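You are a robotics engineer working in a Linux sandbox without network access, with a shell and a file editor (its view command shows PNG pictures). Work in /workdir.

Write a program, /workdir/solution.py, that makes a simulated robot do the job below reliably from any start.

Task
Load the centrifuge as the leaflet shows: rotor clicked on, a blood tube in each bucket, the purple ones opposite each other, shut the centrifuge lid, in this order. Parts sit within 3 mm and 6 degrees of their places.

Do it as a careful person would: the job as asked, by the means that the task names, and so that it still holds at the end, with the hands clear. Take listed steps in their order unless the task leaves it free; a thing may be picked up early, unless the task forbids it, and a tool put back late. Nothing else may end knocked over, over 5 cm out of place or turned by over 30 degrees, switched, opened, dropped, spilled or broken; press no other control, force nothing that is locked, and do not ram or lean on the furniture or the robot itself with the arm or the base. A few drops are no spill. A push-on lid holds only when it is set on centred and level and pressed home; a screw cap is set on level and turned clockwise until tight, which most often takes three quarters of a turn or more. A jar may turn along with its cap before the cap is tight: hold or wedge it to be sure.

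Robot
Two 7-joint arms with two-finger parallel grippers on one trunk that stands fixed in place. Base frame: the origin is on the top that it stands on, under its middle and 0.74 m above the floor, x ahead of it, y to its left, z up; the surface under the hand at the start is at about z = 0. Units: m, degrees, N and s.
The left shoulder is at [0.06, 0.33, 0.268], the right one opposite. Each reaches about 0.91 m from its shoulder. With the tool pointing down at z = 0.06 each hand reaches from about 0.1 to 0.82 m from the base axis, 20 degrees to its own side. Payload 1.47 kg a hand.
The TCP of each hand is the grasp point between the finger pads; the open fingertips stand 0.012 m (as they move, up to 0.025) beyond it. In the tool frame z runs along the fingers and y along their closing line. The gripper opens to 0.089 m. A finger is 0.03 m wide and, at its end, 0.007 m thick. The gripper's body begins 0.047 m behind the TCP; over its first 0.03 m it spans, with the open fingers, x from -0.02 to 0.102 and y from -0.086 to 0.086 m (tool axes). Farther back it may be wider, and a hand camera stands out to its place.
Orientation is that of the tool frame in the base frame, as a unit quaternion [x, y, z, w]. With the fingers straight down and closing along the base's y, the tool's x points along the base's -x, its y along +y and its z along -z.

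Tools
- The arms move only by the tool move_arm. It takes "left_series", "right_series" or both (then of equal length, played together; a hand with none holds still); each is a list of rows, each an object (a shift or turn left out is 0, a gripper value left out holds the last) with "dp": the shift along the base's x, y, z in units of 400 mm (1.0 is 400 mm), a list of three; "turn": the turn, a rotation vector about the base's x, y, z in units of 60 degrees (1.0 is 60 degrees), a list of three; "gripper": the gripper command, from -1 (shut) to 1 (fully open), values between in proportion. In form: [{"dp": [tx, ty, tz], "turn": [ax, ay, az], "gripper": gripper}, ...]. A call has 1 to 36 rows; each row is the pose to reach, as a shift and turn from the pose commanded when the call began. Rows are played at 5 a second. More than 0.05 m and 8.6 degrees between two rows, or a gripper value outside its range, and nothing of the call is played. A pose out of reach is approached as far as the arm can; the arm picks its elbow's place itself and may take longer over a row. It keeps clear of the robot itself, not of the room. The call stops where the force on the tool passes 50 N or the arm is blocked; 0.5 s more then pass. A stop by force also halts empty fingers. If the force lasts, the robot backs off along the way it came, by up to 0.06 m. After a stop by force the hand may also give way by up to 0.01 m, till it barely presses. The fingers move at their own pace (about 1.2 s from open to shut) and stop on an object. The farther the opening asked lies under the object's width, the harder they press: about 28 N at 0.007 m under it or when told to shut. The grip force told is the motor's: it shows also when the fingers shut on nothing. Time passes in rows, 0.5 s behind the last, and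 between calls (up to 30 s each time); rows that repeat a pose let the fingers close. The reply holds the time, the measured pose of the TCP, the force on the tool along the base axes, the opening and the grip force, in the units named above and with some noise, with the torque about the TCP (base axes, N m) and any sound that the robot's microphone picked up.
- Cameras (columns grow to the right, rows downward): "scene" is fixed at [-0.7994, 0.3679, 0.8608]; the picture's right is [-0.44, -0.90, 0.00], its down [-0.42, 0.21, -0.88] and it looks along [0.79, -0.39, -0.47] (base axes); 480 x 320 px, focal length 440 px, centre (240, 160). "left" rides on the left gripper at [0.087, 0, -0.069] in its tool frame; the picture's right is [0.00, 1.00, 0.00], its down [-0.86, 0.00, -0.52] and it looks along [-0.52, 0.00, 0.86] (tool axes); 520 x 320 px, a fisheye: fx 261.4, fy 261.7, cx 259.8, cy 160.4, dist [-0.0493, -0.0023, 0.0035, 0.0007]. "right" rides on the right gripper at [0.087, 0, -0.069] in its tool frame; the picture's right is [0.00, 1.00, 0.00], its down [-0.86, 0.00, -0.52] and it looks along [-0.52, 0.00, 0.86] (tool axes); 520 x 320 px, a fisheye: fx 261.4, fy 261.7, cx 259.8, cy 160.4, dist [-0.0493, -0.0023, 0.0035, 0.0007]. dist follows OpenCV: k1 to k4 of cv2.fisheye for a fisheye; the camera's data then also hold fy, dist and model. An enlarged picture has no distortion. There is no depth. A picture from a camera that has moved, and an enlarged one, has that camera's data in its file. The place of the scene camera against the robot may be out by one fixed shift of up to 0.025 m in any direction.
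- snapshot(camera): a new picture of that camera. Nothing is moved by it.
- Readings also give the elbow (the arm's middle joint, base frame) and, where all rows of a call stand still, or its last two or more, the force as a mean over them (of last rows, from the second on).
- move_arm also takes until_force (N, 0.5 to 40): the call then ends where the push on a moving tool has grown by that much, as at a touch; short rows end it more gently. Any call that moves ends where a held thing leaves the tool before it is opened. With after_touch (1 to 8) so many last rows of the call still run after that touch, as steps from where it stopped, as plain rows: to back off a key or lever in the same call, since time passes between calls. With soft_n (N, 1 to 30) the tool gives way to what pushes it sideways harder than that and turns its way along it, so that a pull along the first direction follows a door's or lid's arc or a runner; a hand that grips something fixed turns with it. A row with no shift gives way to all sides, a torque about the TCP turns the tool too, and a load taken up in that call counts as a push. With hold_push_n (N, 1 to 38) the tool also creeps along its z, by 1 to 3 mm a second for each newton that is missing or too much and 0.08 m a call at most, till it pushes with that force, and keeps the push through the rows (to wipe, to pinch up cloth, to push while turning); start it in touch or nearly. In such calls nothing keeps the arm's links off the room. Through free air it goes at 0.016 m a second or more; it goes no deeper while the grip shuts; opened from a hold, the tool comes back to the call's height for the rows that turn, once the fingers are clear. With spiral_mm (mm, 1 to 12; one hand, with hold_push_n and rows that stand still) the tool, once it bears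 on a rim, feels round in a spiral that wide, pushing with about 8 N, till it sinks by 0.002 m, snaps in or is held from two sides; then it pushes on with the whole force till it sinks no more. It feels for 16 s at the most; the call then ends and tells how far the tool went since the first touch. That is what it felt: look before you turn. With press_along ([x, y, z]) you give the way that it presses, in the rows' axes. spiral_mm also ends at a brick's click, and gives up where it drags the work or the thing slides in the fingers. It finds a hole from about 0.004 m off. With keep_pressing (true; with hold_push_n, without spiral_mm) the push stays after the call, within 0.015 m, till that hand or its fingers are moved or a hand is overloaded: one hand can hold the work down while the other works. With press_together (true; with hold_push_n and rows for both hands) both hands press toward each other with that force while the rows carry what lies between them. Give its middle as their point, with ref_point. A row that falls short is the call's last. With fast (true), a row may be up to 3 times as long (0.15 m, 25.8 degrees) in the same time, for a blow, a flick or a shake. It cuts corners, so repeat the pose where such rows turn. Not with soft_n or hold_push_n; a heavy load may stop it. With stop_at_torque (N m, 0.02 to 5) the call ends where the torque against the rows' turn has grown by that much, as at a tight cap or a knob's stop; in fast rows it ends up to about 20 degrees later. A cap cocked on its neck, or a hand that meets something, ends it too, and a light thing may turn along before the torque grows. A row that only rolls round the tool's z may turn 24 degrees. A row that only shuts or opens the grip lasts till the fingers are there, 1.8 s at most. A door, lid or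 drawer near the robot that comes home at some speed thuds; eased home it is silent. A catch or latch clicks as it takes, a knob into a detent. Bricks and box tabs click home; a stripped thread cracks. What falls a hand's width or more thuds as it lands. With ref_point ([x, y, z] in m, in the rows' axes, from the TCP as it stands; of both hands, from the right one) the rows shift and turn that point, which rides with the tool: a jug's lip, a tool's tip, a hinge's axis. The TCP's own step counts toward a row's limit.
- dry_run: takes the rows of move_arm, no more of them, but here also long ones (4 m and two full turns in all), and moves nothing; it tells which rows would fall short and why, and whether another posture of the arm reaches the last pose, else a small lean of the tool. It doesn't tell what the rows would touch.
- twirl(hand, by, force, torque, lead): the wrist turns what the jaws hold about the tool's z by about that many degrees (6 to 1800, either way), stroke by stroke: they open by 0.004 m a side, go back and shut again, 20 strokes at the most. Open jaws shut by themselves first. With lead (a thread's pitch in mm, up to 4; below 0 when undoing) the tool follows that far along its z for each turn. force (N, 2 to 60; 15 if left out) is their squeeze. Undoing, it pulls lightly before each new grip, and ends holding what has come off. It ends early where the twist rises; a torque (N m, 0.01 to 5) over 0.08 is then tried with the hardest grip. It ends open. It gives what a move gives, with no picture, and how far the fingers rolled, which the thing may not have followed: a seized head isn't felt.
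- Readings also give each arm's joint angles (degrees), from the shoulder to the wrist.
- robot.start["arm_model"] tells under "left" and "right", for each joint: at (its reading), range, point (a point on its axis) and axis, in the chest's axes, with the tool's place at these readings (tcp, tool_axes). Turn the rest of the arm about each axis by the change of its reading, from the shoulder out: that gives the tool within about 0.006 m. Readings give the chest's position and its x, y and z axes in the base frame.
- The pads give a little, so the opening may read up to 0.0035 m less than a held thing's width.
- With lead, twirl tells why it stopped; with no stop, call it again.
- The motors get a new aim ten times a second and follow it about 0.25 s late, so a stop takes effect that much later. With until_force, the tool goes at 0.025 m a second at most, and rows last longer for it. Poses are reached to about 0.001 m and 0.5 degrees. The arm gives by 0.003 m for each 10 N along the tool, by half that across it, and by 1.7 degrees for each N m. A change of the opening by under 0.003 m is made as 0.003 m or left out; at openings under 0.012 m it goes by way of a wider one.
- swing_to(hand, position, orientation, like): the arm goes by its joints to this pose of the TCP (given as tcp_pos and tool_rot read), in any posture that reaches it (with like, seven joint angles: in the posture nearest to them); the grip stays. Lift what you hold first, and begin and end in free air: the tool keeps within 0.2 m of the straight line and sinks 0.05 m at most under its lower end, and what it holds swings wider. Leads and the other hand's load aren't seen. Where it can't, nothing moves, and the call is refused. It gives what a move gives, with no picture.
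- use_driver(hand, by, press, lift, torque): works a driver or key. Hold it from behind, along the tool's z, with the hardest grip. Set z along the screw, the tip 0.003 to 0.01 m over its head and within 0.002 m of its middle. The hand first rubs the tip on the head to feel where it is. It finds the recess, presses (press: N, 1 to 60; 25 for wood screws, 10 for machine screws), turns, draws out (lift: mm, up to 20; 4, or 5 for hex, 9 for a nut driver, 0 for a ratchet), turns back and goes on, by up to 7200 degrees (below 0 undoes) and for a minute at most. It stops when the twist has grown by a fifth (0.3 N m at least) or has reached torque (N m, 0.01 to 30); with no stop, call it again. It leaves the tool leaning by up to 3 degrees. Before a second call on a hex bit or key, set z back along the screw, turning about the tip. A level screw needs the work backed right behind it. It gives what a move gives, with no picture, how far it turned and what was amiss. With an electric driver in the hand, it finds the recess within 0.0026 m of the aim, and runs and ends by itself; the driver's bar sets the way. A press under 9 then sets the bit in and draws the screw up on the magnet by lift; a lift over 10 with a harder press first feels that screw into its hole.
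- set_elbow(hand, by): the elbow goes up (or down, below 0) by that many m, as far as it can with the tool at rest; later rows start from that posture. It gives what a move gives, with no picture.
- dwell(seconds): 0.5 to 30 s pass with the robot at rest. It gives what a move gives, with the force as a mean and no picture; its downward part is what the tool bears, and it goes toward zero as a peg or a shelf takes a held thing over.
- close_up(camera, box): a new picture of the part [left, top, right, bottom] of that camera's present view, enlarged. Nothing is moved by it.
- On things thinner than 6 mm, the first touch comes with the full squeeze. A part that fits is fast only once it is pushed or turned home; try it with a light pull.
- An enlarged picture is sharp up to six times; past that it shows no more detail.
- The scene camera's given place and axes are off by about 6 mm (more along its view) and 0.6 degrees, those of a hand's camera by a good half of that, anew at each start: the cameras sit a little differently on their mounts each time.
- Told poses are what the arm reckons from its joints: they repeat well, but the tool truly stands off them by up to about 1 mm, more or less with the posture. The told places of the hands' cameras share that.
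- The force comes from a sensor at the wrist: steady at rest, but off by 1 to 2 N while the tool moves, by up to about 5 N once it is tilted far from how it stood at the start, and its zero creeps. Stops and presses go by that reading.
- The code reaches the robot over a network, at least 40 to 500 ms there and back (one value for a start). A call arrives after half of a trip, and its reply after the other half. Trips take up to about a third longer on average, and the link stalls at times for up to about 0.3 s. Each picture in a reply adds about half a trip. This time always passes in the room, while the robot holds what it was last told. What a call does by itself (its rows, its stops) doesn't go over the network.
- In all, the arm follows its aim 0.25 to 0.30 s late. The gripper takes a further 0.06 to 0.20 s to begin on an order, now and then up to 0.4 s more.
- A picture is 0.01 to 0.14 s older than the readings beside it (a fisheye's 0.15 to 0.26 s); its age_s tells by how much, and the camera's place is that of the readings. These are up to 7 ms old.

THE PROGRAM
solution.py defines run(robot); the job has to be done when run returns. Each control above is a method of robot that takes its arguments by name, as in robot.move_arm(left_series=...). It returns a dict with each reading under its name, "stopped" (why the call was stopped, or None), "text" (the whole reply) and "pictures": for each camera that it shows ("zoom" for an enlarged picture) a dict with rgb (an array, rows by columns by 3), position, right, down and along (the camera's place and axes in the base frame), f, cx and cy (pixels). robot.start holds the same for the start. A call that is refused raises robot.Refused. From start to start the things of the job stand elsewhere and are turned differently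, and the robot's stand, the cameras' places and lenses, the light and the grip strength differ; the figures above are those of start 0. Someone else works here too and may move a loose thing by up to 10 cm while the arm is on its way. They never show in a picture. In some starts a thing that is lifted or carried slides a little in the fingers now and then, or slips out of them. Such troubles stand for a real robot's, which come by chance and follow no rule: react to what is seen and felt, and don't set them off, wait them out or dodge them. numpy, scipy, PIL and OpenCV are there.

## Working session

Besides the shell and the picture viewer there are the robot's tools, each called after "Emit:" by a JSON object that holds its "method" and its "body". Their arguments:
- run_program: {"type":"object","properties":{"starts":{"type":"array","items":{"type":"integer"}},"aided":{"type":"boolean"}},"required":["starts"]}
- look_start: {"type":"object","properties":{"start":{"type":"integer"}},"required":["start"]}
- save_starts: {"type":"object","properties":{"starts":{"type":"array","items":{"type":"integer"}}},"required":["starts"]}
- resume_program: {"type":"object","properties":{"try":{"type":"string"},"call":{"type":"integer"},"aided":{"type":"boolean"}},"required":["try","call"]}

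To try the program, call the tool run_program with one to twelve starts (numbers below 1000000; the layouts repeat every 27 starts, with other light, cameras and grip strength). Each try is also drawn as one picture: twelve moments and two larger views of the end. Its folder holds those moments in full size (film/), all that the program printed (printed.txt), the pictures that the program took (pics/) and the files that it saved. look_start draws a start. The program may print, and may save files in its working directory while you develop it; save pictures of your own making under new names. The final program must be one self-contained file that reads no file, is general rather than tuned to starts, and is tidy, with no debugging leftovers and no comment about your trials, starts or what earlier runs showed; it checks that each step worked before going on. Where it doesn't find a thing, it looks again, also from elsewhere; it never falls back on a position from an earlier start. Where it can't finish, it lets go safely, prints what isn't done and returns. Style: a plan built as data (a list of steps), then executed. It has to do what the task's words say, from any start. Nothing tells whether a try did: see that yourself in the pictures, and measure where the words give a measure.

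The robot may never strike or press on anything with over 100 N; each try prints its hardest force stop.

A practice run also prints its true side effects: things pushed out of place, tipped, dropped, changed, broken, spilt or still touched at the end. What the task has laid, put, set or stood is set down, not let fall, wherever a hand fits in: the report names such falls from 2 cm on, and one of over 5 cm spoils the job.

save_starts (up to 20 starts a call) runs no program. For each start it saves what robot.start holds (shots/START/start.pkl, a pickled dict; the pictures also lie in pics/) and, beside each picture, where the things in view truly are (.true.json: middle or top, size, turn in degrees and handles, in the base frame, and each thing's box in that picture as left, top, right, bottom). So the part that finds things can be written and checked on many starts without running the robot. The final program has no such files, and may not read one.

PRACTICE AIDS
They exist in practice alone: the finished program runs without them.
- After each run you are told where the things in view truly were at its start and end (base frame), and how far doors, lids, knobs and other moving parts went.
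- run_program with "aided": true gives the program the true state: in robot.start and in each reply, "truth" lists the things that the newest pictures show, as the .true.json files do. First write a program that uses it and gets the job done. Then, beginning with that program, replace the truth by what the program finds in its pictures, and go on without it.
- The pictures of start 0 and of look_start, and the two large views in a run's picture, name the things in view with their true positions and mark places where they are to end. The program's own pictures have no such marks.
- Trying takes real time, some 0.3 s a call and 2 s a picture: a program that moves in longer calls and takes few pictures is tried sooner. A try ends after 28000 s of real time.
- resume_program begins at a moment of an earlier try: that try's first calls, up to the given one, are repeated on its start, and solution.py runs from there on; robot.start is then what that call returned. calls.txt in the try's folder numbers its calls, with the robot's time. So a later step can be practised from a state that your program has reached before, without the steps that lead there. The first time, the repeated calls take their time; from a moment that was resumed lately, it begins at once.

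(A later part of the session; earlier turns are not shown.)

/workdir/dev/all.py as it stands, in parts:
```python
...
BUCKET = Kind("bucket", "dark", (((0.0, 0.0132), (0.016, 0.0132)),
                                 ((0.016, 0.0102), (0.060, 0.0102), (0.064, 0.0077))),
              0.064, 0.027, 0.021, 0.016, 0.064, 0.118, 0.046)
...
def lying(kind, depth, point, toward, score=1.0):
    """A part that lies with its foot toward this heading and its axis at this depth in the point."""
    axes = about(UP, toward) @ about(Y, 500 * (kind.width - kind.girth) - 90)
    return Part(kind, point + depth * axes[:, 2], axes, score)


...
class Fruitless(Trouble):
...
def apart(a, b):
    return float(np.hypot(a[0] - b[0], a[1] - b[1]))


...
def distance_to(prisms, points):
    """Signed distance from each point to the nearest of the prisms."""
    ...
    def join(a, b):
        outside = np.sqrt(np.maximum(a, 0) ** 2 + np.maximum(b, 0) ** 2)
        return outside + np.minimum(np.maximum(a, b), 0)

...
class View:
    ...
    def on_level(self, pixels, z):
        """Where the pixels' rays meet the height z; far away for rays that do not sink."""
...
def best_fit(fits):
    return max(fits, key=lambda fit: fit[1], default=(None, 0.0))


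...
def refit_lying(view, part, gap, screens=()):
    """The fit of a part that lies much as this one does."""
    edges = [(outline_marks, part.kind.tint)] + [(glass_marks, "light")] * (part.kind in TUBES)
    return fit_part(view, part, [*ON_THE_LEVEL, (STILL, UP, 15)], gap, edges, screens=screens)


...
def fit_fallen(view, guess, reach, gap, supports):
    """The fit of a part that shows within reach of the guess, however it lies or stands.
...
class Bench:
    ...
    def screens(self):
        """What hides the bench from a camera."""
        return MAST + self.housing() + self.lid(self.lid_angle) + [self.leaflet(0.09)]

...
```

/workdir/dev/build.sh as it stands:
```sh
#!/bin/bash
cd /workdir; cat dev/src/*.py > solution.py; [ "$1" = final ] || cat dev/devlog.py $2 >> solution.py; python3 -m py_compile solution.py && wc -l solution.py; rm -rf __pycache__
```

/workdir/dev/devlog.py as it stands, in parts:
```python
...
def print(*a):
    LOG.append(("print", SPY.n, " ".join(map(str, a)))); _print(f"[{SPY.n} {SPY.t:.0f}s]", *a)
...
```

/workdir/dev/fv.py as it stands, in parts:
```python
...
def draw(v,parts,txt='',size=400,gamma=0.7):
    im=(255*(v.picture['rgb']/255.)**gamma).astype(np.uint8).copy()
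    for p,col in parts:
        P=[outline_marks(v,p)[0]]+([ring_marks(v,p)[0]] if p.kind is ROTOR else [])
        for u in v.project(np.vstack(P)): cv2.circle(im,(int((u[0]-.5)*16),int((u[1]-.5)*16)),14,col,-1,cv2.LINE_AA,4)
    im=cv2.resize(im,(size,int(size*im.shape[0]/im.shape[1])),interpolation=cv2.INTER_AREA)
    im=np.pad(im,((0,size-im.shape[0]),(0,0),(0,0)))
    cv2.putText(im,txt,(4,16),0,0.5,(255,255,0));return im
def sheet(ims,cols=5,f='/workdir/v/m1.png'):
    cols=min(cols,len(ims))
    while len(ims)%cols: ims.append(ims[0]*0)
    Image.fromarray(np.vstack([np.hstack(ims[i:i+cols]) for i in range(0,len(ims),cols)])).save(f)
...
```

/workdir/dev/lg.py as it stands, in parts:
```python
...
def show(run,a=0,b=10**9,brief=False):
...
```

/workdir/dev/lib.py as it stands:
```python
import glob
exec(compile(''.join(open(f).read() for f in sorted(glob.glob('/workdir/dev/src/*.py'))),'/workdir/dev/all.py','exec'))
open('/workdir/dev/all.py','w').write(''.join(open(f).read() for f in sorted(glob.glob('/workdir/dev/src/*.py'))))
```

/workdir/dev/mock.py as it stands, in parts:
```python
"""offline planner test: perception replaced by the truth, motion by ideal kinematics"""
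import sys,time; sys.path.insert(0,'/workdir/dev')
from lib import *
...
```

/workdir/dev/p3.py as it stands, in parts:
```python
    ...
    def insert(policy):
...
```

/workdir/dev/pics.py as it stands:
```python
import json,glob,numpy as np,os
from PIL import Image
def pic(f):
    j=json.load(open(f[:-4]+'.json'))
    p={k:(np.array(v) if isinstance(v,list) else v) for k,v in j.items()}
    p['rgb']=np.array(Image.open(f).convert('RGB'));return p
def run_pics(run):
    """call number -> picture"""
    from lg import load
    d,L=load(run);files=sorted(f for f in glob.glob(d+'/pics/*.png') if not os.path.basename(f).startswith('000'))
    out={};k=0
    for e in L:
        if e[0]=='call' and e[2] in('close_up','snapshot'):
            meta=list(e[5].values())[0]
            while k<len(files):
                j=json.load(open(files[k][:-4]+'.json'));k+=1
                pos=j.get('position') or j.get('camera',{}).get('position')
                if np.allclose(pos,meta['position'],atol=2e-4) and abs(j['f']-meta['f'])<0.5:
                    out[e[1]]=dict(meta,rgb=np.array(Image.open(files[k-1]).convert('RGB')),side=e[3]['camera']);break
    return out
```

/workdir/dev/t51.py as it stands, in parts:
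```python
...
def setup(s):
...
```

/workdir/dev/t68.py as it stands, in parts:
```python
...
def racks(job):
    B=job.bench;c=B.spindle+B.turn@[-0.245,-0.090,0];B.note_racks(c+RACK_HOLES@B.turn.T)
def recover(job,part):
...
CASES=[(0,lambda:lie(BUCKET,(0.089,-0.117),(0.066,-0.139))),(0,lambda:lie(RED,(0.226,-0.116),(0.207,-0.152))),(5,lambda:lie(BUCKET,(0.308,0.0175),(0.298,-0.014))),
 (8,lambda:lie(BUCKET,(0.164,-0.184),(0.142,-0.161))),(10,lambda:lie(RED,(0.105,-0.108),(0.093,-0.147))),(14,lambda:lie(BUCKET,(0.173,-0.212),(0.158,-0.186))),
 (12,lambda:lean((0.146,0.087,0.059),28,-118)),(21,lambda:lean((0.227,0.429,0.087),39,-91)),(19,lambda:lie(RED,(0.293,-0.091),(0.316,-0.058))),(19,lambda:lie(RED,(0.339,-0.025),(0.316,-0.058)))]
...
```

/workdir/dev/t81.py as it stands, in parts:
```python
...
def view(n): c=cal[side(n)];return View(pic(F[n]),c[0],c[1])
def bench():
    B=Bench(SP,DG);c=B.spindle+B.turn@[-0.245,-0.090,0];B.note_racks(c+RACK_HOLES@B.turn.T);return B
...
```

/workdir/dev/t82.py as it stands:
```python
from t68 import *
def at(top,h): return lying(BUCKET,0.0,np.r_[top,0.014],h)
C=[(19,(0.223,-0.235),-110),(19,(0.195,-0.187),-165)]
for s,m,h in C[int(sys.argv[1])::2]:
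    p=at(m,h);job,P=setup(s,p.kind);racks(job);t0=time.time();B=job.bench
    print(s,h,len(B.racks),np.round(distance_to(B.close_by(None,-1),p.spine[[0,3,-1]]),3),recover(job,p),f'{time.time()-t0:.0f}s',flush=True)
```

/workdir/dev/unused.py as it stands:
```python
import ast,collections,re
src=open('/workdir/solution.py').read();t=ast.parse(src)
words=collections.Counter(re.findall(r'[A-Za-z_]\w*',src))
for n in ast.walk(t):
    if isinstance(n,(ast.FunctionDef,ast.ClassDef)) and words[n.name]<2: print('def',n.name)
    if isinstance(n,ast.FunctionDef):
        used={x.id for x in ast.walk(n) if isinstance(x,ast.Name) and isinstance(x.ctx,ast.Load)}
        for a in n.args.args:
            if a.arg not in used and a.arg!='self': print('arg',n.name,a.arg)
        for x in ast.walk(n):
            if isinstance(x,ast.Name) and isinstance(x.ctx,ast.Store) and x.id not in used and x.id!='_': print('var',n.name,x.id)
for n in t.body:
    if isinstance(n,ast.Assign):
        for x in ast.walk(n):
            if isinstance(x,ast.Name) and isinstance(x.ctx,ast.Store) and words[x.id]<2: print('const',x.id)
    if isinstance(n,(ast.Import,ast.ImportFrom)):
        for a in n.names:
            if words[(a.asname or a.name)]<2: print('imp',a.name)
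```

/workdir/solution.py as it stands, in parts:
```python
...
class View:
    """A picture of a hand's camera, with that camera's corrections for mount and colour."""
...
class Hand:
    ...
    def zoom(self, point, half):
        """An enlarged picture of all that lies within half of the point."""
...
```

```bash
cd /workdir/dev; cat > /tmp/l.py <<'E'
import sys;sys.path.insert(0,'/workdir/dev')
from lg import *
show(sys.argv[1],int(sys.argv[2]),int(sys.argv[3]))
E
python3 /tmp/l.py 41 0 144 | grep -v "swing\|close_up\|snapshot\|waiting\|dry_run" | cut -c1-150
```

```text
1 dwell None
  > search
   fit bucket fallen [196.6 -27.0 13.7] d [-0.0 2.0 0.0] tilt 8.0 share 0.41
  > search
  > search
   fit bucket up [327.7 19.1 64.0] d [0.0 0.0 0.0] tilt 0.0 share 0.00
   fit bucket up [332.0 22.0 104.0] d [0.0 0.0 0.0] tilt 0.0 share 0.00
   fit bucket up [360.7 3.9 104.0] d [0.0 0.0 0.0] tilt 0.0 share 0.00
   fit bucket up [335.2 21.9 110.0] d [0.0 0.0 0.0] tilt 0.0 share 0.00
   fit bucket up [362.0 3.8 110.0] d [0.0 0.0 0.0] tilt 0.0 share 0.00
   fit bucket fallen [345.1 -11.1 13.3] d [-4.4 6.3 -0.4] tilt 1.0 share 0.64
   fit bucket fallen [257.4 -81.5 60.1] d [31.5 5.2 46.4] tilt 4.1 share 0.45
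   fit bucket fallen [272.7 40.3 13.7] d [0.0 0.0 0.0] tilt 0.0 share 0.00
   chosen bucket [345 -11] right 10.1 lean 0
21 358s r move_ [412.9 90.7 270.5] F[0.3 0.2 0.0] g0.0 1r  
   fit bucket fallen [345.1 -11.1 13.3] d [0.0 0.0 0.0] tilt 0.0 share 0.00
   chosen bucket [344 -12] right 12.2 lean 0
27 370s r move_ [333.0 21.2 134.9] F[0.0 0.4 -0.3] g0.0 1r  
   fit bucket fallen [344.5 -12.0 13.3] d [0.0 0.0 0.0] tilt 0.0 share 0.00
33 374s r move_ [315.6 37.9 135.4] F[0.0 0.4 0.0] g0.0 1r [0 -0 -0] 
34 381s r move_ [311.2 32.6 45.0] F[-0.3 0.7 1.0] g0.0 31r [-5 -6 -94]until_force=2 STOP stopped in row 31  
35 384s r move_ [336.0 61.0 43.6] F[0.1 0.0 -0.4] g0.0 11r [25 29 -1]until_force=10 
36 386s r move_ [335.6 59.6 159.8] F[-0.2 0.3 -0.7] g0.0 5r [0 -1 116] 
37 387s r move_ [335.8 59.9 159.9] F[-0.1 0.3 -0.7] g52.8 1r  
   fit bucket fallen [327.5 34.6 14.1] d [63.2 24.3 0.4] tilt 174.0 share 0.34
   fit bucket fallen [208.6 -83.0 13.7] d [0.0 0.0 0.0] tilt 0.0 share 0.00
  > search
   fit bucket fallen [131.8 13.1 13.3] d [-44.1 40.3 -0.4] tilt 173.5 share 0.43
   fit bucket fallen [348.8 -6.6 13.3] d [-2.8 0.3 -0.4] tilt 7.8 share 0.95
   fit bucket fallen [236.6 -78.3 14.1] d [2.3 14.0 0.4] tilt 9.9 share 0.47
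   chosen bucket [349 -7] right 8.0 lean 0
47 401s r move_ [317.4 -24.1 329.9] F[-0.1 0.2 -0.6] g0.0 1r  
   fit bucket fallen [328.8 34.5 14.1] d [-20.0 41.1 0.8] tilt 57.0 share 0.36
53 405s r move_ [314.8 35.2 134.6] F[0.2 0.3 -0.1] g0.0 1r [0 -2 -0] 
54 412s r move_ [310.3 29.7 44.8] F[-0.2 -0.2 0.6] g0.0 31r [-5 -6 -94]until_force=2 STOP stopped in row 31  
55 415s r move_ [335.1 61.0 43.7] F[-0.1 -0.3 -0.1] g0.0 11r [24 31 -1]until_force=10 
56 417s r move_ [334.8 61.2 160.4] F[-0.3 0.0 -0.6] g0.0 5r [0 0 116] 
57 418s r move_ [335.3 60.9 160.3] F[-0.3 -0.2 -0.7] g52.8 1r  
  > search
   fit bucket fallen [133.3 10.2 13.3] d [-45.6 44.3 -0.4] tilt 173.1 share 0.43
  > search
   fit bucket up [155.4 8.2 64.0] d [0.0 0.0 0.0] tilt 0.0 share 0.00
   fit bucket fallen [125.6 21.8 14.1] d [-51.5 49.7 0.4] tilt 173.7 share 0.42
   fit bucket fallen [233.0 -92.7 13.7] d [-2.2 -0.3 0.0] tilt 5.1 share 0.44
  > search
   chosen bucket [344 15] right 4.6 lean 8
69 434s r move_ [421.9 -499.2 329.4] F[0.0 0.2 -0.3] g52.8 1r  
   fit bucket up [343.6 15.3 64.0] d [0.0 0.0 0.0] tilt 0.0 share 0.00
   fit bucket up [160.1 -21.4 64.0] d [-0.9 0.3 0.0] tilt 0.0 share 0.36
   fit bucket fallen [164.0 -23.2 66.5] d [-27.6 17.6 52.8] tilt 94.7 share 0.33
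   fit bucket up [296.2 -62.1 64.0] d [0.0 0.0 0.0] tilt 0.0 share 0.00
   fit bucket up [321.6 -53.2 104.0] d [0.0 0.0 0.0] tilt 0.0 share 0.00
   fit bucket up [324.6 -53.2 110.0] d [0.0 0.0 0.0] tilt 0.0 share 0.00
   fit bucket fallen [270.6 -71.5 13.7] d [0.0 0.0 0.0] tilt 0.0 share 0.00
   fit bucket fallen [229.7 -91.5 13.7] d [0.0 0.0 0.0] tilt 0.0 share 0.00
  > search
   fit bucket fallen [313.8 -10.5 13.7] d [0.0 0.0 0.0] tilt 0.0 share 0.00
   fit bucket fallen [237.8 -107.1 13.7] d [0.0 0.0 0.0] tilt 0.0 share 0.00
  > search
   fit bucket up [525.7 -271.8 104.0] d [0.0 0.0 0.0] tilt 0.0 share 0.00
   fit bucket up [524.2 -278.1 110.0] d [0.0 0.0 0.0] tilt 0.0 share 0.00
   fit bucket fallen [501.1 -247.2 13.7] d [0.0 0.0 0.0] tilt 0.0 share 0.00
   fit bucket fallen [401.0 -344.3 13.7] d [0.0 0.0 0.0] tilt 0.0 share 0.00
  > search
   chosen bucket [297 -60] right 3.8 lean 0
95 472s r move_ [421.9 -498.9 330.0] F[-0.1 0.3 0.1] g52.8 1r  
   fit bucket up [297.1 -60.2 64.0] d [0.0 0.0 0.0] tilt 0.0 share 0.00
   fit bucket up [327.9 9.7 64.0] d [0.0 0.0 0.0] tilt 0.0 share 0.00
   fit bucket fallen [361.5 5.3 13.7] d [-3.7 0.4 0.0] tilt 3.3 share 0.99
   fit bucket up [227.3 -63.9 64.0] d [0.0 0.0 0.0] tilt 0.0 share 0.00
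   fit bucket fallen [188.5 -45.5 13.7] d [-42.5 47.3 0.0] tilt 173.2 share 0.42
   fit bucket fallen [321.1 -62.1 13.7] d [0.0 0.0 0.0] tilt 0.0 share 0.00
   chosen bucket [362 5] right 30.6 lean -15
103 480s r move_ [296.5 -60.2 154.7] F[0.0 0.2 -0.1] g44.8 1r  
   fit bucket up [326.3 33.3 64.0] d [0.0 0.0 0.0] tilt 0.0 share 0.00
   fit bucket up [300.8 48.6 104.0] d [0.0 0.0 0.0] tilt 0.0 share 0.00
   fit bucket up [299.3 51.5 110.0] d [0.0 0.0 0.0] tilt 0.0 share 0.00
   fit bucket fallen [362.6 20.3 13.3] d [1.1 15.0 -0.4] tilt 59.9 share 0.20
111 490s r move_ [355.4 14.4 135.0] F[-0.1 0.6 0.2] g44.8 1r [-0 1 -0] 
112 494s r move_ [355.5 14.7 36.2] F[-0.2 0.4 0.0] g44.8 20r [0 0 -99]until_force=6 
113 496s r move_ [355.4 14.6 36.3] F[-0.2 0.4 0.4] g26.2 1r  
114 498s r move_ [355.1 14.3 200.1] F[0.0 0.1 -0.2] g26.2 8r [0 0 164] 
  > set_down
   fit bucket held [11.0 -200.2 179.7] d [1.6 0.6 0.2] tilt 2.5 share 0.76
117 504s r move_ [19.0 -187.1 197.5] F[-0.2 -0.1 0.2] g26.2 1r [-1 -1 -0] 
118 511s r move_ [18.6 -187.3 75.6] F[-0.3 0.1 0.1] g26.2 31r [0 0 -122]until_force=8 soft_n=3 
119 514s r move_ [18.4 -186.9 33.8] F[-0.4 0.4 1.2] g26.2 13r [0 0 -48]until_force=8 soft_n=3 STOP stopped in row 13  
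120 515s r move_ [18.4 -187.0 33.8] F[-0.5 0.3 0.7] g26.2 1r  
121 516s r move_ [18.4 -187.1 34.0] F[-0.2 -0.8 1.8] g38.0 1r  
122 518s r move_ [18.5 -188.1 197.8] F[-0.2 0.0 0.0] g38.0 7r [0 -0 164] 
   chosen bucket [10 -200] right 8.6 lean 63
123 520s r move_ [18.4 -187.9 197.5] F[-0.3 0.2 0.1] g45.2 1r  
   fit bucket up [15.7 -197.5 64.0] d [0.0 0.0 0.0] tilt 0.0 share 0.00
   fit bucket up [45.5 -198.8 64.0] d [0.0 0.0 0.0] tilt 0.0 share 0.00
   fit bucket up [32.0 -167.4 110.0] d [0.0 0.0 0.0] tilt 0.0 share 0.00
   fit bucket up [0.7 -164.3 110.0] d [0.0 0.0 0.0] tilt 0.0 share 0.00
   fit bucket fallen [9.2 -201.6 13.7] d [-0.9 -1.6 -7.5] tilt 0.4 share 1.00
130 527s r move_ [9.0 -199.6 127.9] F[-0.4 0.6 -0.1] g45.2 1r [-1 -1 -8] 
131 532s r move_ [8.6 -199.9 33.0] F[-0.4 0.4 -0.3] g45.2 20r [0 0 -94]until_force=6 
132 533s r move_ [8.7 -200.0 33.0] F[-0.2 0.6 1.0] g26.2 1r  
133 536s r move_ [8.7 -200.4 193.0] F[0.1 0.3 -0.4] g26.2 9r [0 0 159] 
   fit bucket held [335.6 -192.8 226.2] d [0.3 -0.0 -0.5] tilt 0.0 share 0.88
138 545s r move_ [334.6 -211.2 228.0] F[-0.2 0.2 -0.4] g26.2 1r [-0 0 -0] 
139 549s r move_ [335.0 -212.0 155.9] F[-0.3 0.4 0.0] g26.2 18r [0 0 -72]until_force=8 soft_n=3 
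140 552s r move_ [335.9 -212.1 122.6] F[-0.7 -0.2 1.3] g26.2 12r [0 0 -48]until_force=8 soft_n=3 STOP stopped in row 11  
141 552s r move_ [335.9 -212.1 122.6] F[-0.4 -0.5 0.6] g26.2 1r  
142 554s r move_ [334.7 -211.9 121.6] F[-2.5 1.4 -0.9] g37.2 1r  
143 555s r move_ [334.0 -212.2 214.9] F[-0.1 0.1 -0.2] g37.6 4r [-1 0 92] 
   fit bucket up [336.6 -193.4 118.0] d [-0.2 -0.5 0.0] tilt 0.0 share 0.71
  ## done: True
```

```bash
cd /workdir/dev; cat > t89.py <<'E'
from t81 import *
B=bench();S=[*B.screens(),*B.racks.values()]
G=lying(BUCKET,0.0,np.array([0.223,-0.235,0.0138]),-110)
o=[]
for n in (379,388,412,425,447,456,460,466,479,487,548,584,650,656,674,714,724,740,747,750,761,772,782,393,396,474,689,623):
    v=view(n);t0=time.time();a=refit_lying(v,G,0.05,S);t1=time.time()-t0;b=fit_fallen(v,G,0.04,0.05,B.supports);s,sh=best_fit([a,b])
    o.append(f"{n}:{a[1]:.2f}/{b[1]:.2f}/{np.linalg.norm(s.top-G.top)*1000:.0f}mm")
print(' '.join(o),t1)
# a part that is not there: next to the housing and the racks
rng=np.random.default_rng(0);sh=[]
for n in (379,388,447,460,656,761,772,397,441,445,641,642,671,729,600):
    v=view(n);k=0
    for _ in range(400):
        m=v.on_level(v.size*rng.uniform(0.25,0.75,2),0.012);g=lying(BUCKET,0.032,m,rng.uniform(0,360))
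        d=distance_to(S,g.spine).min()
        if 0.008<d<0.02 and apart(m,G.at(0.032))>0.05 and k<6: k+=1;sh.append(refit_lying(v,g,0.05,S)[1])
print(len(sh),np.sort(sh)[-8:].round(2))
E
(python3 t89.py; python3 mock.py 13 1 26 | cut -c1-220; python3 t68.py c 1) > /tmp/a.txt 2>&1 & python3 t68.py c 0;  python3 t82.py 0; wait; cat /tmp/a.txt
```

```text
0 buc 2 [0.03  0.062 0.094] rR45/0:13 seat-42 3s
5 buc 2 [0.014 0.028 0.041] lP-24/-16:14 >45,0.14 lR-25/0:16 stand62 lU-18/0:5 seat-18 9s
10 red 2 [0.025 0.038 0.068] rR-15/10:27 stand74 !!the other arm is in the way 1s
12 buc 2 [0.018 0.011 0.009] lA-1/-8:7 seat-28 31s
19 red 2 [0.009 0.017 0.024] lP35/22:19 >45,0.15 lS-30/0:26 lay-30 rR45/0:8 seat-44 19s
19 -110 2 [0.01  0.038 0.059] lS-15/0:27 lay-15 rR-25/0:18 stand62 rU-30/0:6 seat-30 10s
379:0.99/0.99/1mm 388:0.89/0.54/1mm 412:0.00/0.45/40mm 425:0.97/0.42/1mm 447:1.00/1.00/3mm 456:0.91/0.48/1mm 460:1.00/1.00/1mm 466:0.91/0.41/1mm 479:0.42/0.32/4mm 487:0.10/0.42/20mm 548:0.81/0.73/2mm 584:0.31/0.42/15mm 650:0.06/0.48/60mm 656:0.57/0.86/6mm 674:0.04/0.40/24mm 714:0.30/0.95/11mm 724:0.91/0.43/1mm 740:0.92/0.38/1mm 747:0.99/0.85/4mm 750:0.99/0.96/2mm 761:0.95/0.95/1mm 772:0.27/0.93/20mm 782:0.15/0.00/4mm 393:0.95/0.00/1mm 396:1.00/0.68/2mm 474:0.97/0.75/1mm 689:1.00/0.29/8mm 623:0.87/0.00/2mm 0.025150537490844727
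76 [0.2  0.21 0.28 0.28 0.33 0.35 0.52 0.54]
13 R12 L12 R1.7 | R3.7/-18 R3.6 R1.6 R1.5 R0.8 R3.9/-18 | R0.5 R0.8 R0.5 R0.2 R0.2 R0.2 | lid r 0.8 0 0 swings 66 3021 cpu 15
1 L0 R12 L3.4/18 | L3.8/-18 L4.0/-18 R4.1/-8 R0.7 R5.8/-20 <yaw -68 roll 0 off [0. 0.] lift 0.050 q [ 86.  22.   0. 122.  27.  20. 130.] room [0.055 0.012]> L12.1/-45 <yaw 105 roll 0 off [0. 0.] lift 0.050 q [  66.   17.
26 L0 R12 L3.8/-18 | L5.4/-30 L4.0/-18 R4.2/-8 R1.0 R0.7 R3.5/18 | R1.9/18 R1.7/18 R0.8/8 R0.8 R0.6 R1.7/8 | lid l 3.0 -40 0 swings 74 3161 cpu 26
0 red 2 [0.011 0.024 0.028] !!unreachable 2s
8 buc 2 [0.029 0.023 0.023] lP-18/16:7 >172,0.06 lR35/0:19 stand-52 rU0/0:4 seat0 5s
14 buc 2 [0.043 0.033 0.022] lS30/0:27 lay30 rR45/0:10 seat-42 5s
21 buc 2 [0.011 0.03  0.001] lA3/-2:11 seat-36 15s
19 red 2 [0.024 0.017 0.009] lP35/22:19 >45,0.15 lR35/0:11 seat-54 4s
```

```bash
cd /workdir/dev; cp -r src src_041; mkdir -p /tmp/old && cp *.py /tmp/old/ && sed -i 's#/workdir/dev/src/#/workdir/dev/src_039/#g; s#/workdir/dev/all.py#/tmp/old/all.py#g' /tmp/old/lib.py && sed -i "s#sys.path.insert(0,'/workdir/dev')##; s#import sys,time; #import sys,time#" /tmp/old/mock.py && cd /tmp/old && cat > q.py <<'E'
from t68 import *
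import t68;t68.ROLLING=None
for i in (1,4):
    s,f=CASES[i];p=f();job,P=setup(s,p.kind);racks(job);print(s,recover(job,p))
E
python3 q.py; cd /workdir/dev; ./build.sh final; awk 'length>120' ../solution.py; python3 unused.py; diff ../solution.py final_039.py | grep -c '^[<>]'
```

```text
0 !!unreachable
10 rR-15/10:27 stand74 !!the other arm is in the way
2294 solution.py
def __bool__
100
```

Emit:
{"method": "run_program", "body": {"starts": [324000,324002,324004,324007,324009,324011,324014,324016,324019,324021,324022,324025]}}

```text
start 324000: the program ran to its end; ended at 616 s after 379 calls; force stops 0; side effects: none; picture: runs/042_start324000/film.png
truly, at the start (base frame, m): bucket middle [0.063, 0.078, 0.032], turned 139.0 degrees; bucket middle [0.136, 0.089, 0.032], turned -120.0 degrees; bucket middle [0.209, -0.292, 0.032], turned -17.0 degrees; bucket middle [0.002, -0.148, 0.032], turned -55.0 degrees; bucket middle [0.353, 0.135, 0.032], turned -111.0 degrees; bucket middle [0.359, 0.05, 0.032], turned -50.0 degrees; blood tube middle [0.265, 0.015, 0.048], turned -101.0 degrees; blood tube middle [0.196, 0.011, 0.048], turned -76.0 degrees; blood tube middle [0.272, -0.054, 0.048], turned -51.0 degrees; blood tube middle [0.303, -0.018, 0.048], turned -26.0 degrees; blood tube middle [0.234, -0.022, 0.048], turned -1.0 degrees; blood tube middle [0.228, 0.047, 0.048], turned 24.0 degrees; rotor middle [0.48, -0.423, 0.028], turned -73.0 degrees; centrifuge lid middle [0.493, -0.073, 0.246], turned to 100.0 degrees (shut 0.0, open 100.0)
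truly, at the end (base frame, m): bucket middle [0.397, -0.134, 0.086], turned 173.0 degrees; bucket middle [0.42, -0.214, 0.086], turned -87.0 degrees; bucket middle [0.374, -0.226, 0.086], turned 5.0 degrees; blood tube middle [0.432, -0.168, 0.108], turned -111.0 degrees; blood tube middle [0.397, -0.133, 0.108], turned 149.0 degrees; rotor middle [0.385, -0.18, 0.108], turned -165.0 degrees; centrifuge lid middle [0.382, -0.184, 0.141], turned to -0.0 degrees (shut 0.0, open 100.0); centrifuge middle [0.378, -0.187, 0.067], turned -45.0 degrees; bucket rack middle [0.148, -0.071, 0.02], turned -45.0 degrees; tube rack middle [0.249, -0.004, 0.023], turned -41.0 degrees
truly, parts that move: centrifuge lid turns from 0 (shut) to 100 (open) degrees: 100 at the start, -0 to 100 on the way, -0 at the end
click the rotor on: the rotor slipped out of the fingers
hang a bucket in ring 3: the bucket slipped out of the fingers
The centrifuge is loaded and shut.

start 324002: the program ran to its end; ended at 572 s after 323 calls; force stops 0; side effects: none; picture: runs/042_start324002/film.png
truly, at the start (base frame, m): bucket middle [0.086, -0.16, 0.032], turned -76.0 degrees; bucket middle [0.157, -0.195, 0.032], turned 60.0 degrees; bucket middle [0.202, -0.303, 0.032], turned 26.0 degrees; bucket middle [0.008, -0.186, 0.032], turned 129.0 degrees; bucket middle [0.015, -0.1, 0.032], turned 148.0 degrees; bucket middle [0.228, -0.359, 0.032], turned 27.0 degrees; blood tube middle [0.342, 0.108, 0.048], turned -77.0 degrees; blood tube middle [0.28, 0.077, 0.048], turned -52.0 degrees; blood tube middle [0.376, 0.048, 0.048], turned -27.0 degrees; blood tube middle [0.39, 0.093, 0.048], turned -2.0 degrees; blood tube middle [0.328, 0.062, 0.048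], turned 23.0 degrees; blood tube middle [0.295, 0.123, 0.048], turned 48.0 degrees; rotor middle [0.486, -0.42, 0.028], turned 116.0 degrees; centrifuge lid middle [0.493, -0.073, 0.246], turned to 100.0 degrees (shut 0.0, open 100.0)
truly, at the end (base frame, m): blood tube middle [0.351, -0.146, 0.108], turned -122.0 degrees; centrifuge lid middle [0.382, -0.184, 0.141], turned to -0.0 degrees (shut 0.0, open 100.0); centrifuge middle [0.378, -0.187, 0.067], turned -45.0 degrees; bucket rack middle [0.148, -0.071, 0.02], turned -45.0 degrees
truly, parts that move: centrifuge lid turns from 0 (shut) to 100 (open) degrees: 100 at the start, -0 to 100 on the way, -0 at the end
The centrifuge is loaded and shut.

start 324004: the program ran to its end; ended at 765 s after 383 calls; force stops 0; side effects: none; picture: runs/042_start324004/film.png
truly, at the start (base frame, m): bucket middle [0.167, -0.294, 0.032], turned 13.0 degrees; bucket middle [0.314, 0.018, 0.032], turned -28.0 degrees; bucket middle [0.495, 0.007, 0.032], turned -109.0 degrees; bucket middle [0.057, -0.199, 0.032], turned 55.0 degrees; bucket middle [0.103, -0.232, 0.032], turned 150.0 degrees; bucket middle [0.007, -0.112, 0.032], turned 151.0 degrees; blood tube middle [0.221, -0.004, 0.048], turned -110.0 degrees; blood tube middle [0.152, 0.003, 0.048], turned -85.0 degrees; blood tube middle [0.217, -0.073, 0.048], turned -60.0 degrees; blood tube middle [0.253, -0.042, 0.048], turned -35.0 degrees; blood tube middle [0.185, -0.035, 0.048], turned -10.0 degrees; blood tube middle [0.189, 0.034, 0.048], turned 15.0 degrees; rotor middle [0.465, -0.596, 0.028], turned 159.0 degrees; centrifuge lid middle [0.493, -0.143, 0.246], turned to 100.0 degrees (shut 0.0, open 100.0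)
truly, at the end (base frame, m): bucket middle [0.372, -0.297, 0.086], turned 106.0 degrees; bucket middle [0.339, -0.263, 0.086], turned -79.0 degrees; bucket middle [0.352, -0.217, 0.086], turned 165.0 degrees; blood tube middle [0.352, -0.216, 0.108], turned -110.0 degrees; blood tube middle [0.372, -0.297, 0.108], turned -145.0 degrees; blood tube middle [0.339, -0.262, 0.108], turned -88.0 degrees; blood tube middle [0.418, -0.285, 0.108], turned -90.0 degrees; blood tube middle [0.398, -0.206, 0.108], turned -40.0 degrees; blood tube middle [0.431, -0.239, 0.108], turned -75.0 degrees; rotor middle [0.385, -0.251, 0.108], turned -105.0 degrees; centrifuge lid middle [0.382, -0.254, 0.141], turned to -0.0 degrees (shut 0.0, open 100.0); centrifuge middle [0.378, -0.258, 0.067], turned -45.0 degrees; bucket rack middle [0.148, -0.141, 0.02], turned -45.0 degrees; tube rack middle [0.202, -0.02, 0.023], turned -49.0 degrees
truly, parts that move: centrifuge lid turns from 0 (shut) to 100 (open) degrees: 100 at the start, -0 to 100 on the way, -0 at the end
hang a bucket in ring 6: no free way for the left arm
hang a bucket in ring 6: no free way for the left arm
hang a bucket in ring 6: no free way for the left arm
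hang a bucket in ring 6: the fingers missed the bucket
The centrifuge is loaded and shut.

start 324007: the program ran to its end; ended at 496 s after 328 calls; force stops 0; side effects: none; picture: runs/042_start324007/film.png
truly, at the start (base frame, m): bucket middle [0.042, -0.2, 0.032], turned 55.0 degrees; bucket middle [0.083, -0.169, 0.032], turned 87.0 degrees; bucket middle [0.211, -0.134, 0.032], turned 57.0 degrees; bucket middle [0.383, 0.15, 0.032], turned 173.0 degrees; bucket middle [0.429, 0.041, 0.032], turned 98.0 degrees; bucket middle [0.126, 0.11, 0.032], turned -157.0 degrees; blood tube middle [0.258, 0.024, 0.048], turned -100.0 degrees; blood tube middle [0.188, 0.02, 0.048], turned -75.0 degrees; blood tube middle [0.264, -0.045, 0.048], turned -50.0 degrees; blood tube middle [0.296, -0.008, 0.048], turned -25.0 degrees; blood tube middle [0.226, -0.012, 0.048], turned 0.0 degrees; blood tube middle [0.219, 0.057, 0.048], turned 25.0 degrees; rotor middle [0.483, -0.457, 0.028], turned -46.0 degrees; centrifuge lid middle [0.493, -0.073, 0.246], turned to 100.0 degrees (shut 0.0, open 100.0)
truly, at the end (base frame, m): bucket middle [0.373, -0.226, 0.086], turned 126.0 degrees; blood tube middle [0.352, -0.145, 0.108], turned -131.0 degrees; blood tube middle [0.373, -0.226, 0.108], turned -121.0 degrees; blood tube middle [0.42, -0.214, 0.108], turned -56.0 degrees; blood tube middle [0.34, -0.192, 0.108], turned -31.0 degrees; blood tube middle [0.432, -0.167, 0.108], turned -21.0 degrees; centrifuge lid middle [0.382, -0.184, 0.141], turned to -0.0 degrees (shut 0.0, open 100.0); centrifuge middle [0.378, -0.187, 0.067], turned -45.0 degrees; bucket rack middle [0.148, -0.071, 0.02], turned -45.0 degrees; tube rack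 middle [0.242, 0.006, 0.023], turned -41.0 degrees
truly, parts that move: centrifuge lid turns from 0 (shut) to 100 (open) degrees: 100 at the start, -0 to 100 on the way, -0 at the end
The centrifuge is loaded and shut.

start 324009: the program ran to its end; ended at 590 s after 325 calls; force stops 0; side effects: none; picture: runs/042_start324009/film.png
truly, at the start (base frame, m): bucket middle [0.036, 0.072, 0.032], turned -136.0 degrees; bucket middle [0.108, -0.167, 0.032], turned 112.0 degrees; bucket middle [0.343, 0.084, 0.032], turned -94.0 degrees; bucket middle [0.217, 0.154, 0.032], turned 157.0 degrees; bucket middle [0.186, -0.313, 0.032], turned 37.0 degrees; bucket middle [0.234, -0.284, 0.032], turned 137.0 degrees; blood tube middle [0.24, 0.053, 0.048], turned -107.0 degrees; blood tube middle [0.171, 0.057, 0.048], turned -82.0 degrees; blood tube middle [0.239, -0.016, 0.048], turned -57.0 degrees; blood tube middle [0.274, 0.016, 0.048], turned -32.0 degrees; blood tube middle [0.205, 0.02, 0.048], turned -7.0 degrees; blood tube middle [0.206, 0.09, 0.048], turned 18.0 degrees; rotor middle [0.512, -0.435, 0.028], turned 107.0 degrees; centrifuge lid middle [0.493, -0.073, 0.246], turned to 100.0 degrees (shut 0.0, open 100.0)
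truly, at the end (base frame, m): bucket middle [0.351, -0.147, 0.086], turned -60.0 degrees; bucket middle [0.339, -0.193, 0.086], turned -107.0 degrees; bucket middle [0.419, -0.215, 0.086], turned -140.0 degrees; bucket middle [0.373, -0.227, 0.086], turned 150.0 degrees; rotor middle [0.385, -0.18, 0.108], turned 135.0 degrees; centrifuge lid middle [0.382, -0.183, 0.141], turned to -0.0 degrees (shut 0.0, open 100.0); centrifuge middle [0.378, -0.187, 0.067], turned -45.0 degrees; bucket rack middle [0.148, -0.071, 0.02], turned -45.0 degrees; tube rack middle [0.222, 0.036, 0.023], turned -47.0 degrees
truly, parts that move: centrifuge lid turns from 0 (shut) to 100 (open) degrees: 100 at the start, -0 to 100 on the way, -0 at the end
The centrifuge is loaded and shut.

start 324011: the program ran to its end; ended at 547 s after 338 calls; force stops 0; side effects: none; picture: runs/042_start324011/film.png
truly, at the start (base frame, m): bucket middle [0.284, -0.028, 0.032], turned 175.0 degrees; bucket middle [0.282, 0.063, 0.032], turned -126.0 degrees; bucket middle [0.328, 0.031, 0.032], turned 134.0 degrees; bucket middle [0.406, 0.086, 0.032], turned 136.0 degrees; bucket middle [0.157, -0.007, 0.032], turned 62.0 degrees; bucket middle [0.555, 0.264, 0.032], turned 90.0 degrees; blood tube middle [0.119, 0.179, 0.048], turned -15.0 degrees; blood tube middle [0.117, 0.109, 0.048], turned 10.0 degrees; blood tube middle [0.188, 0.179, 0.048], turned 35.0 degrees; blood tube middle [0.155, 0.214, 0.048], turned 60.0 degrees; blood tube middle [0.153, 0.144, 0.048], turned 85.0 degrees; blood tube middle [0.083, 0.144, 0.048], turned 110.0 degrees; rotor middle [0.586, 0.469, 0.028], turned 138.0 degrees; centrifuge lid middle [0.214, 0.422, 0.246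], turned to 100.0 degrees (shut 0.0, open 100.0)
truly, at the end (base frame, m): bucket middle [0.334, 0.268, 0.086], turned -162.0 degrees; blood tube middle [0.355, 0.349, 0.108], turned -31.0 degrees; blood tube middle [0.334, 0.268, 0.108], turned -50.0 degrees; blood tube middle [0.275, 0.328, 0.108], turned 4.0 degrees; blood tube middle [0.288, 0.282, 0.108], turned 89.0 degrees; blood tube middle [0.368, 0.302, 0.108], turned 54.0 degrees; blood tube middle [0.31, 0.36, 0.108], turned -130.0 degrees; centrifuge lid middle [0.325, 0.311, 0.141], turned to -0.0 degrees (shut 0.0, open 100.0); centrifuge middle [0.329, 0.308, 0.067], turned 45.0 degrees; bucket rack middle [0.212, 0.078, 0.02], turned 45.0 degrees; tube rack middle [0.135, 0.161, 0.023], turned 44.0 degrees
truly, parts that move: centrifuge lid turns from 0 (shut) to 100 (open) degrees: 100 at the start, -0 to 100 on the way, -0 at the end
click the rotor on: the fingers missed the rotor
The centrifuge is loaded and shut.

start 324014: the program ran to its end; ended at 519 s after 342 calls; force stops 0; side effects: none; picture: runs/042_start324014/film.png
truly, at the start (base frame, m): bucket middle [0.004, -0.167, 0.032], turned 12.0 degrees; bucket middle [0.197, -0.264, 0.032], turned 139.0 degrees; bucket middle [0.029, -0.086, 0.032], turned 178.0 degrees; bucket middle [0.071, 0.094, 0.032], turned 61.0 degrees; bucket middle [0.442, 0.114, 0.032], turned -10.0 degrees; bucket middle [0.092, -0.195, 0.032], turned 60.0 degrees; blood tube middle [0.27, 0.03, 0.048], turned -96.0 degrees; blood tube middle [0.201, 0.021, 0.048], turned -71.0 degrees; blood tube middle [0.282, -0.038, 0.048], turned -46.0 degrees; blood tube middle [0.31, 0.001, 0.048], turned -21.0 degrees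; blood tube middle [0.242, -0.009, 0.048], turned 4.0 degrees; blood tube middle [0.229, 0.059, 0.048], turned 29.0 degrees; rotor middle [0.45, -0.449, 0.028], turned 113.0 degrees; centrifuge lid middle [0.493, -0.073, 0.246], turned to 100.0 degrees (shut 0.0, open 100.0)
truly, at the end (base frame, m): bucket middle [0.352, -0.147, 0.086], turned -84.0 degrees; bucket middle [0.397, -0.135, 0.086], turned -137.0 degrees; bucket middle [0.339, -0.194, 0.086], turned -133.0 degrees; blood tube middle [0.397, -0.135, 0.108], turned -56.0 degrees; blood tube middle [0.352, -0.148, 0.108], turned -20.0 degrees; rotor middle [0.385, -0.18, 0.108], turned 135.0 degrees; centrifuge lid middle [0.382, -0.184, 0.141], turned to -0.0 degrees (shut 0.0, open 100.0); centrifuge middle [0.378, -0.187, 0.067], turned -45.0 degrees; bucket rack middle [0.148, -0.071, 0.02], turned -45.0 degrees; tube rack middle [0.256, 0.01, 0.023], turned -36.0 degrees
truly, parts that move: centrifuge lid turns from 0 (shut) to 100 (open) degrees: 100 at the start, 0 to 100 on the way, -0 at the end
hang a bucket in ring 4: the bucket slipped out of the fingers
The centrifuge is loaded and shut.

start 324016: the program ran to its end; ended at 580 s after 332 calls; force stops 0; side effects: none; picture: runs/042_start324016/film.png
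truly, at the start (base frame, m): bucket middle [0.306, 0.144, 0.032], turned -127.0 degrees; bucket middle [0.156, -0.296, 0.032], turned -138.0 degrees; bucket middle [0.472, 0.082, 0.032], turned 168.0 degrees; bucket middle [0.074, -0.129, 0.032], turned 116.0 degrees; bucket middle [0.186, -0.255, 0.032], turned 14.0 degrees; bucket middle [0.3, -0.395, 0.032], turned 120.0 degrees; blood tube middle [0.253, 0.022, 0.048], turned -112.0 degrees; blood tube middle [0.184, 0.032, 0.048], turned -87.0 degrees; blood tube middle [0.246, -0.047, 0.048], turned -62.0 degrees; blood tube middle [0.284, -0.017, 0.048], turned -37.0 degrees; blood tube middle [0.215, -0.007, 0.048], turned -12.0 degrees; blood tube middle [0.222, 0.062, 0.048], turned 13.0 degrees; rotor middle [0.47, -0.404, 0.028], turned 46.0 degrees; centrifuge lid middle [0.493, -0.073, 0.246], turned to 100.0 degrees (shut 0.0, open 100.0)
truly, at the end (base frame, m): bucket middle [0.432, -0.167, 0.086], turned 173.0 degrees; bucket middle [0.339, -0.194, 0.086], turned 114.0 degrees; bucket middle [0.397, -0.134, 0.086], turned -76.0 degrees; bucket middle [0.351, -0.147, 0.086], turned -133.0 degrees; blood tube middle [0.398, -0.135, 0.108], turned -117.0 degrees; blood tube middle [0.352, -0.147, 0.108], turned -22.0 degrees; rotor middle [0.385, -0.18, 0.108], turned 75.0 degrees; centrifuge lid middle [0.382, -0.183, 0.141], turned to -0.0 degrees (shut 0.0, open 100.0); centrifuge middle [0.378, -0.187, 0.067], turned -45.0 degrees; bucket rack middle [0.148, -0.071, 0.02], turned -45.0 degrees; tube rack middle [0.234, 0.008, 0.023], turned -52.0 degrees
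truly, parts that move: centrifuge lid turns from 0 (shut) to 100 (open) degrees: 100 at the start, -0 to 100 on the way, -0 at the end
The centrifuge is loaded and shut.

start 324019: the program ran to its end; ended at 561 s after 321 calls; force stops 0; side effects: none; picture: runs/042_start324019/film.png
truly, at the start (base frame, m): bucket middle [0.13, -0.18, 0.032], turned 144.0 degrees; bucket middle [0.214, -0.33, 0.032], turned -146.0 degrees; bucket middle [0.36, 0.208, 0.032], turned -124.0 degrees; bucket middle [0.025, -0.137, 0.032], turned -160.0 degrees; bucket middle [0.407, 0.035, 0.032], turned 14.0 degrees; bucket middle [0.106, 0.071, 0.032], turned 166.0 degrees; blood tube middle [0.255, 0.064, 0.048], turned -101.0 degrees; blood tube middle [0.185, 0.06, 0.048], turned -76.0 degrees; blood tube middle [0.261, -0.005, 0.048], turned -51.0 degrees; blood tube middle [0.292, 0.031, 0.048], turned -26.0 degrees; blood tube middle [0.223, 0.027, 0.048], turned -1.0 degrees; blood tube middle [0.217, 0.096, 0.048], turned 24.0 degrees; rotor middle [0.481, -0.42, 0.028], turned 128.0 degrees; centrifuge lid middle [0.493, -0.073, 0.246], turned to 100.0 degrees (shut 0.0, open 100.0)
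truly, at the end (base frame, m): bucket middle [0.351, -0.148, 0.086], turned 107.0 degrees; bucket middle [0.34, -0.196, 0.086], turned -166.0 degrees; blood tube middle [0.351, -0.148, 0.108], turned -175.0 degrees; rotor middle [0.385, -0.18, 0.108], turned 138.0 degrees; centrifuge lid middle [0.382, -0.184, 0.141], turned to -0.0 degrees (shut 0.0, open 100.0); centrifuge middle [0.378, -0.187, 0.067], turned -45.0 degrees; bucket rack middle [0.148, -0.071, 0.02], turned -45.0 degrees; tube rack middle [0.24, 0.045, 0.023], turned -41.0 degrees
truly, parts that move: centrifuge lid turns from 0 (shut) to 100 (open) degrees: 100 at the start, -0 to 100 on the way, -0 at the end
The centrifuge is loaded and shut.

start 324021: the program ran to its end; ended at 541 s after 338 calls; force stops 0; side effects: none; picture: runs/042_start324021/film.png
truly, at the start (base frame, m): bucket middle [0.525, 0.52, 0.032], turned 78.0 degrees; bucket middle [0.595, 0.37, 0.032], turned 180.0 degrees; bucket middle [0.125, 0.267, 0.032], turned 155.0 degrees; bucket middle [0.171, 0.483, 0.032], turned -164.0 degrees; bucket middle [0.266, 0.673, 0.032], turned -179.0 degrees; bucket middle [0.313, 0.714, 0.032], turned 2.0 degrees; blood tube middle [0.41, 0.594, 0.048], turned -152.0 degrees; blood tube middle [0.363, 0.645, 0.048], turned -127.0 degrees; blood tube middle [0.36, 0.545, 0.048], turned -102.0 degrees; blood tube middle [0.408, 0.544, 0.048], turned -77.0 degrees; blood tube middle [0.362, 0.595, 0.048], turned -52.0 degrees; blood tube middle [0.411, 0.644, 0.048], turned -27.0 degrees; rotor middle [0.177, 0.057, 0.028], turned -27.0 degrees; centrifuge lid middle [0.497, 0.3, 0.246], turned to 100.0 degrees (shut 0.0, open 100.0)
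truly, at the end (base frame, m): bucket middle [0.345, 0.348, 0.086], turned 80.0 degrees; bucket middle [0.304, 0.325, 0.086], turned 150.0 degrees; bucket middle [0.304, 0.276, 0.086], turned 42.0 degrees; bucket middle [0.387, 0.325, 0.086], turned -120.0 degrees; blood tube middle [0.346, 0.349, 0.108], turned 163.0 degrees; blood tube middle [0.304, 0.325, 0.108], turned -132.0 degrees; rotor middle [0.345, 0.3, 0.108], turned -30.0 degrees; centrifuge lid middle [0.341, 0.3, 0.141], turned to -0.0 degrees (shut 0.0, open 100.0); centrifuge middle [0.335, 0.3, 0.067], turned -90.0 degrees; bucket rack middle [0.255, 0.545, 0.02], turned -90.0 degrees; tube rack middle [0.386, 0.594, 0.023], turned -92.0 degrees
truly, parts that move: centrifuge lid turns from 0 (shut) to 100 (open) degrees: 100 at the start, 0 to 100 on the way, -0 at the end
The centrifuge is loaded and shut.

start 324022: the program ran to its end; ended at 539 s after 332 calls; force stops 0; side effects: none; picture: runs/042_start324022/film.png
truly, at the start (base frame, m): bucket middle [0.211, 0.142, 0.032], turned -177.0 degrees; bucket middle [0.104, -0.008, 0.032], turned 100.0 degrees; bucket middle [0.433, -0.201, 0.032], turned -177.0 degrees; bucket middle [0.021, -0.113, 0.032], turned 120.0 degrees; bucket middle [0.143, -0.221, 0.032], turned -62.0 degrees; bucket middle [0.37, -0.224, 0.032], turned 53.0 degrees; blood tube middle [0.23, 0.074, 0.048], turned -60.0 degrees; blood tube middle [0.18, 0.027, 0.048], turned -35.0 degrees; blood tube middle [0.28, 0.026, 0.048], turned -10.0 degrees; blood tube middle [0.28, 0.074, 0.048], turned 15.0 degrees; blood tube middle [0.23, 0.026, 0.048], turned 40.0 degrees; blood tube middle [0.18, 0.075, 0.048], turned 65.0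 degrees; rotor middle [0.714, -0.069, 0.028], turned -178.0 degrees; centrifuge lid middle [0.45, 0.148, 0.246], turned to 100.0 degrees (shut 0.0, open 100.0)
truly, at the end (base frame, m): bucket middle [0.475, -0.045, 0.086], turned 156.0 degrees; bucket middle [0.425, 0.037, 0.086], turned 72.0 degrees; bucket middle [0.427, -0.046, 0.086], turned 168.0 degrees; bucket middle [0.473, 0.038, 0.086], turned -133.0 degrees; bucket middle [0.498, -0.003, 0.086], turned -93.0 degrees; bucket middle [0.402, -0.005, 0.086], turned 159.0 degrees; blood tube middle [0.498, -0.003, 0.108], turned -120.0 degrees; blood tube middle [0.473, 0.038, 0.108], turned -80.0 degrees; blood tube middle [0.475, -0.044, 0.108], turned -40.0 degrees; blood tube middle [0.403, -0.004, 0.108], turned -60.0 degrees; blood tube middle [0.425, 0.037, 0.108], turned 40.0 degrees; blood tube middle [0.428, -0.046, 0.108], turned 20.0 degrees; rotor middle [0.45, -0.004, 0.108], turned -120.0 degrees; centrifuge lid middle [0.45, -0.009, 0.141], turned to -0.0 degrees (shut 0.0, open 100.0); centrifuge middle [0.45, -0.014, 0.067], turned 0.0 degrees; bucket rack middle [0.205, -0.094, 0.02], turned 0.0 degrees
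truly, parts that move: centrifuge lid turns from 0 (shut) to 100 (open) degrees: 100 at the start, -0 to 100 on the way, -0 at the end
The centrifuge is loaded and shut.

start 324025: the program ran to its end; ended at 473 s after 315 calls; force stops 0; side effects: none; picture: runs/042_start324025/film.png
truly, at the start (base frame, m): bucket middle [0.296, 0.118, 0.032], turned -7.0 degrees; bucket middle [0.239, -0.352, 0.032], turned -161.0 degrees; bucket middle [0.09, 0.113, 0.032], turned 159.0 degrees; bucket middle [0.193, -0.262, 0.032], turned -7.0 degrees; bucket middle [0.154, 0.098, 0.032], turned 75.0 degrees; bucket middle [0.075, 0.032, 0.032], turned 40.0 degrees; blood tube middle [0.258, 0.009, 0.048], turned -109.0 degrees; blood tube middle [0.189, 0.014, 0.048], turned -84.0 degrees; blood tube middle [0.255, -0.061, 0.048], turned -59.0 degrees; blood tube middle [0.291, -0.029, 0.048], turned -34.0 degrees; blood tube middle [0.222, -0.023, 0.048], turned -9.0 degrees; blood tube middle [0.225, 0.046, 0.048], turned 16.0 degrees; rotor middle [0.484, -0.432, 0.028], turned 129.0 degrees; centrifuge lid middle [0.493, -0.073, 0.246], turned to 100.0 degrees (shut 0.0, open 100.0)
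truly, at the end (base frame, m): bucket middle [0.399, -0.134, 0.086], turned 107.0 degrees; bucket middle [0.419, -0.214, 0.086], turned 36.0 degrees; bucket middle [0.372, -0.226, 0.086], turned 42.0 degrees; blood tube middle [0.432, -0.17, 0.108], turned 136.0 degrees; rotor middle [0.385, -0.18, 0.108], turned -165.0 degrees; centrifuge lid middle [0.382, -0.184, 0.141], turned to -0.0 degrees (shut 0.0, open 100.0); centrifuge middle [0.378, -0.187, 0.067], turned -45.0 degrees; bucket rack middle [0.148, -0.071, 0.02], turned -45.0 degrees; tube rack middle [0.239, -0.008, 0.023], turned -49.0 degrees
truly, parts that move: centrifuge lid turns from 0 (shut) to 100 (open) degrees: 100 at the start, -0 to 100 on the way, -0 at the end
The centrifuge is loaded and shut.
```

```bash
cd /workdir/dev; cp ../solution.py final_042.py; cat > t90.py <<'E'
from fv import *
from pics import pic
import glob,os
ims=[]
for d in sorted(glob.glob('/workdir/runs/042_*')):
    F=sorted((int(os.path.basename(f).split('_')[0]),f) for f in glob.glob(d+'/pics/*zoom.png'))
    for n,f in (F[-4],F[-3],F[-1]):
        ims.append(draw(View(pic(f)),[],f'{d[-6:]} {n}',270,0.8))
sheet(ims,6)
E
python3 t90.py; cmp ../solution.py ../runs/042_start324000/solution.py && echo same
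```

```text
same
```

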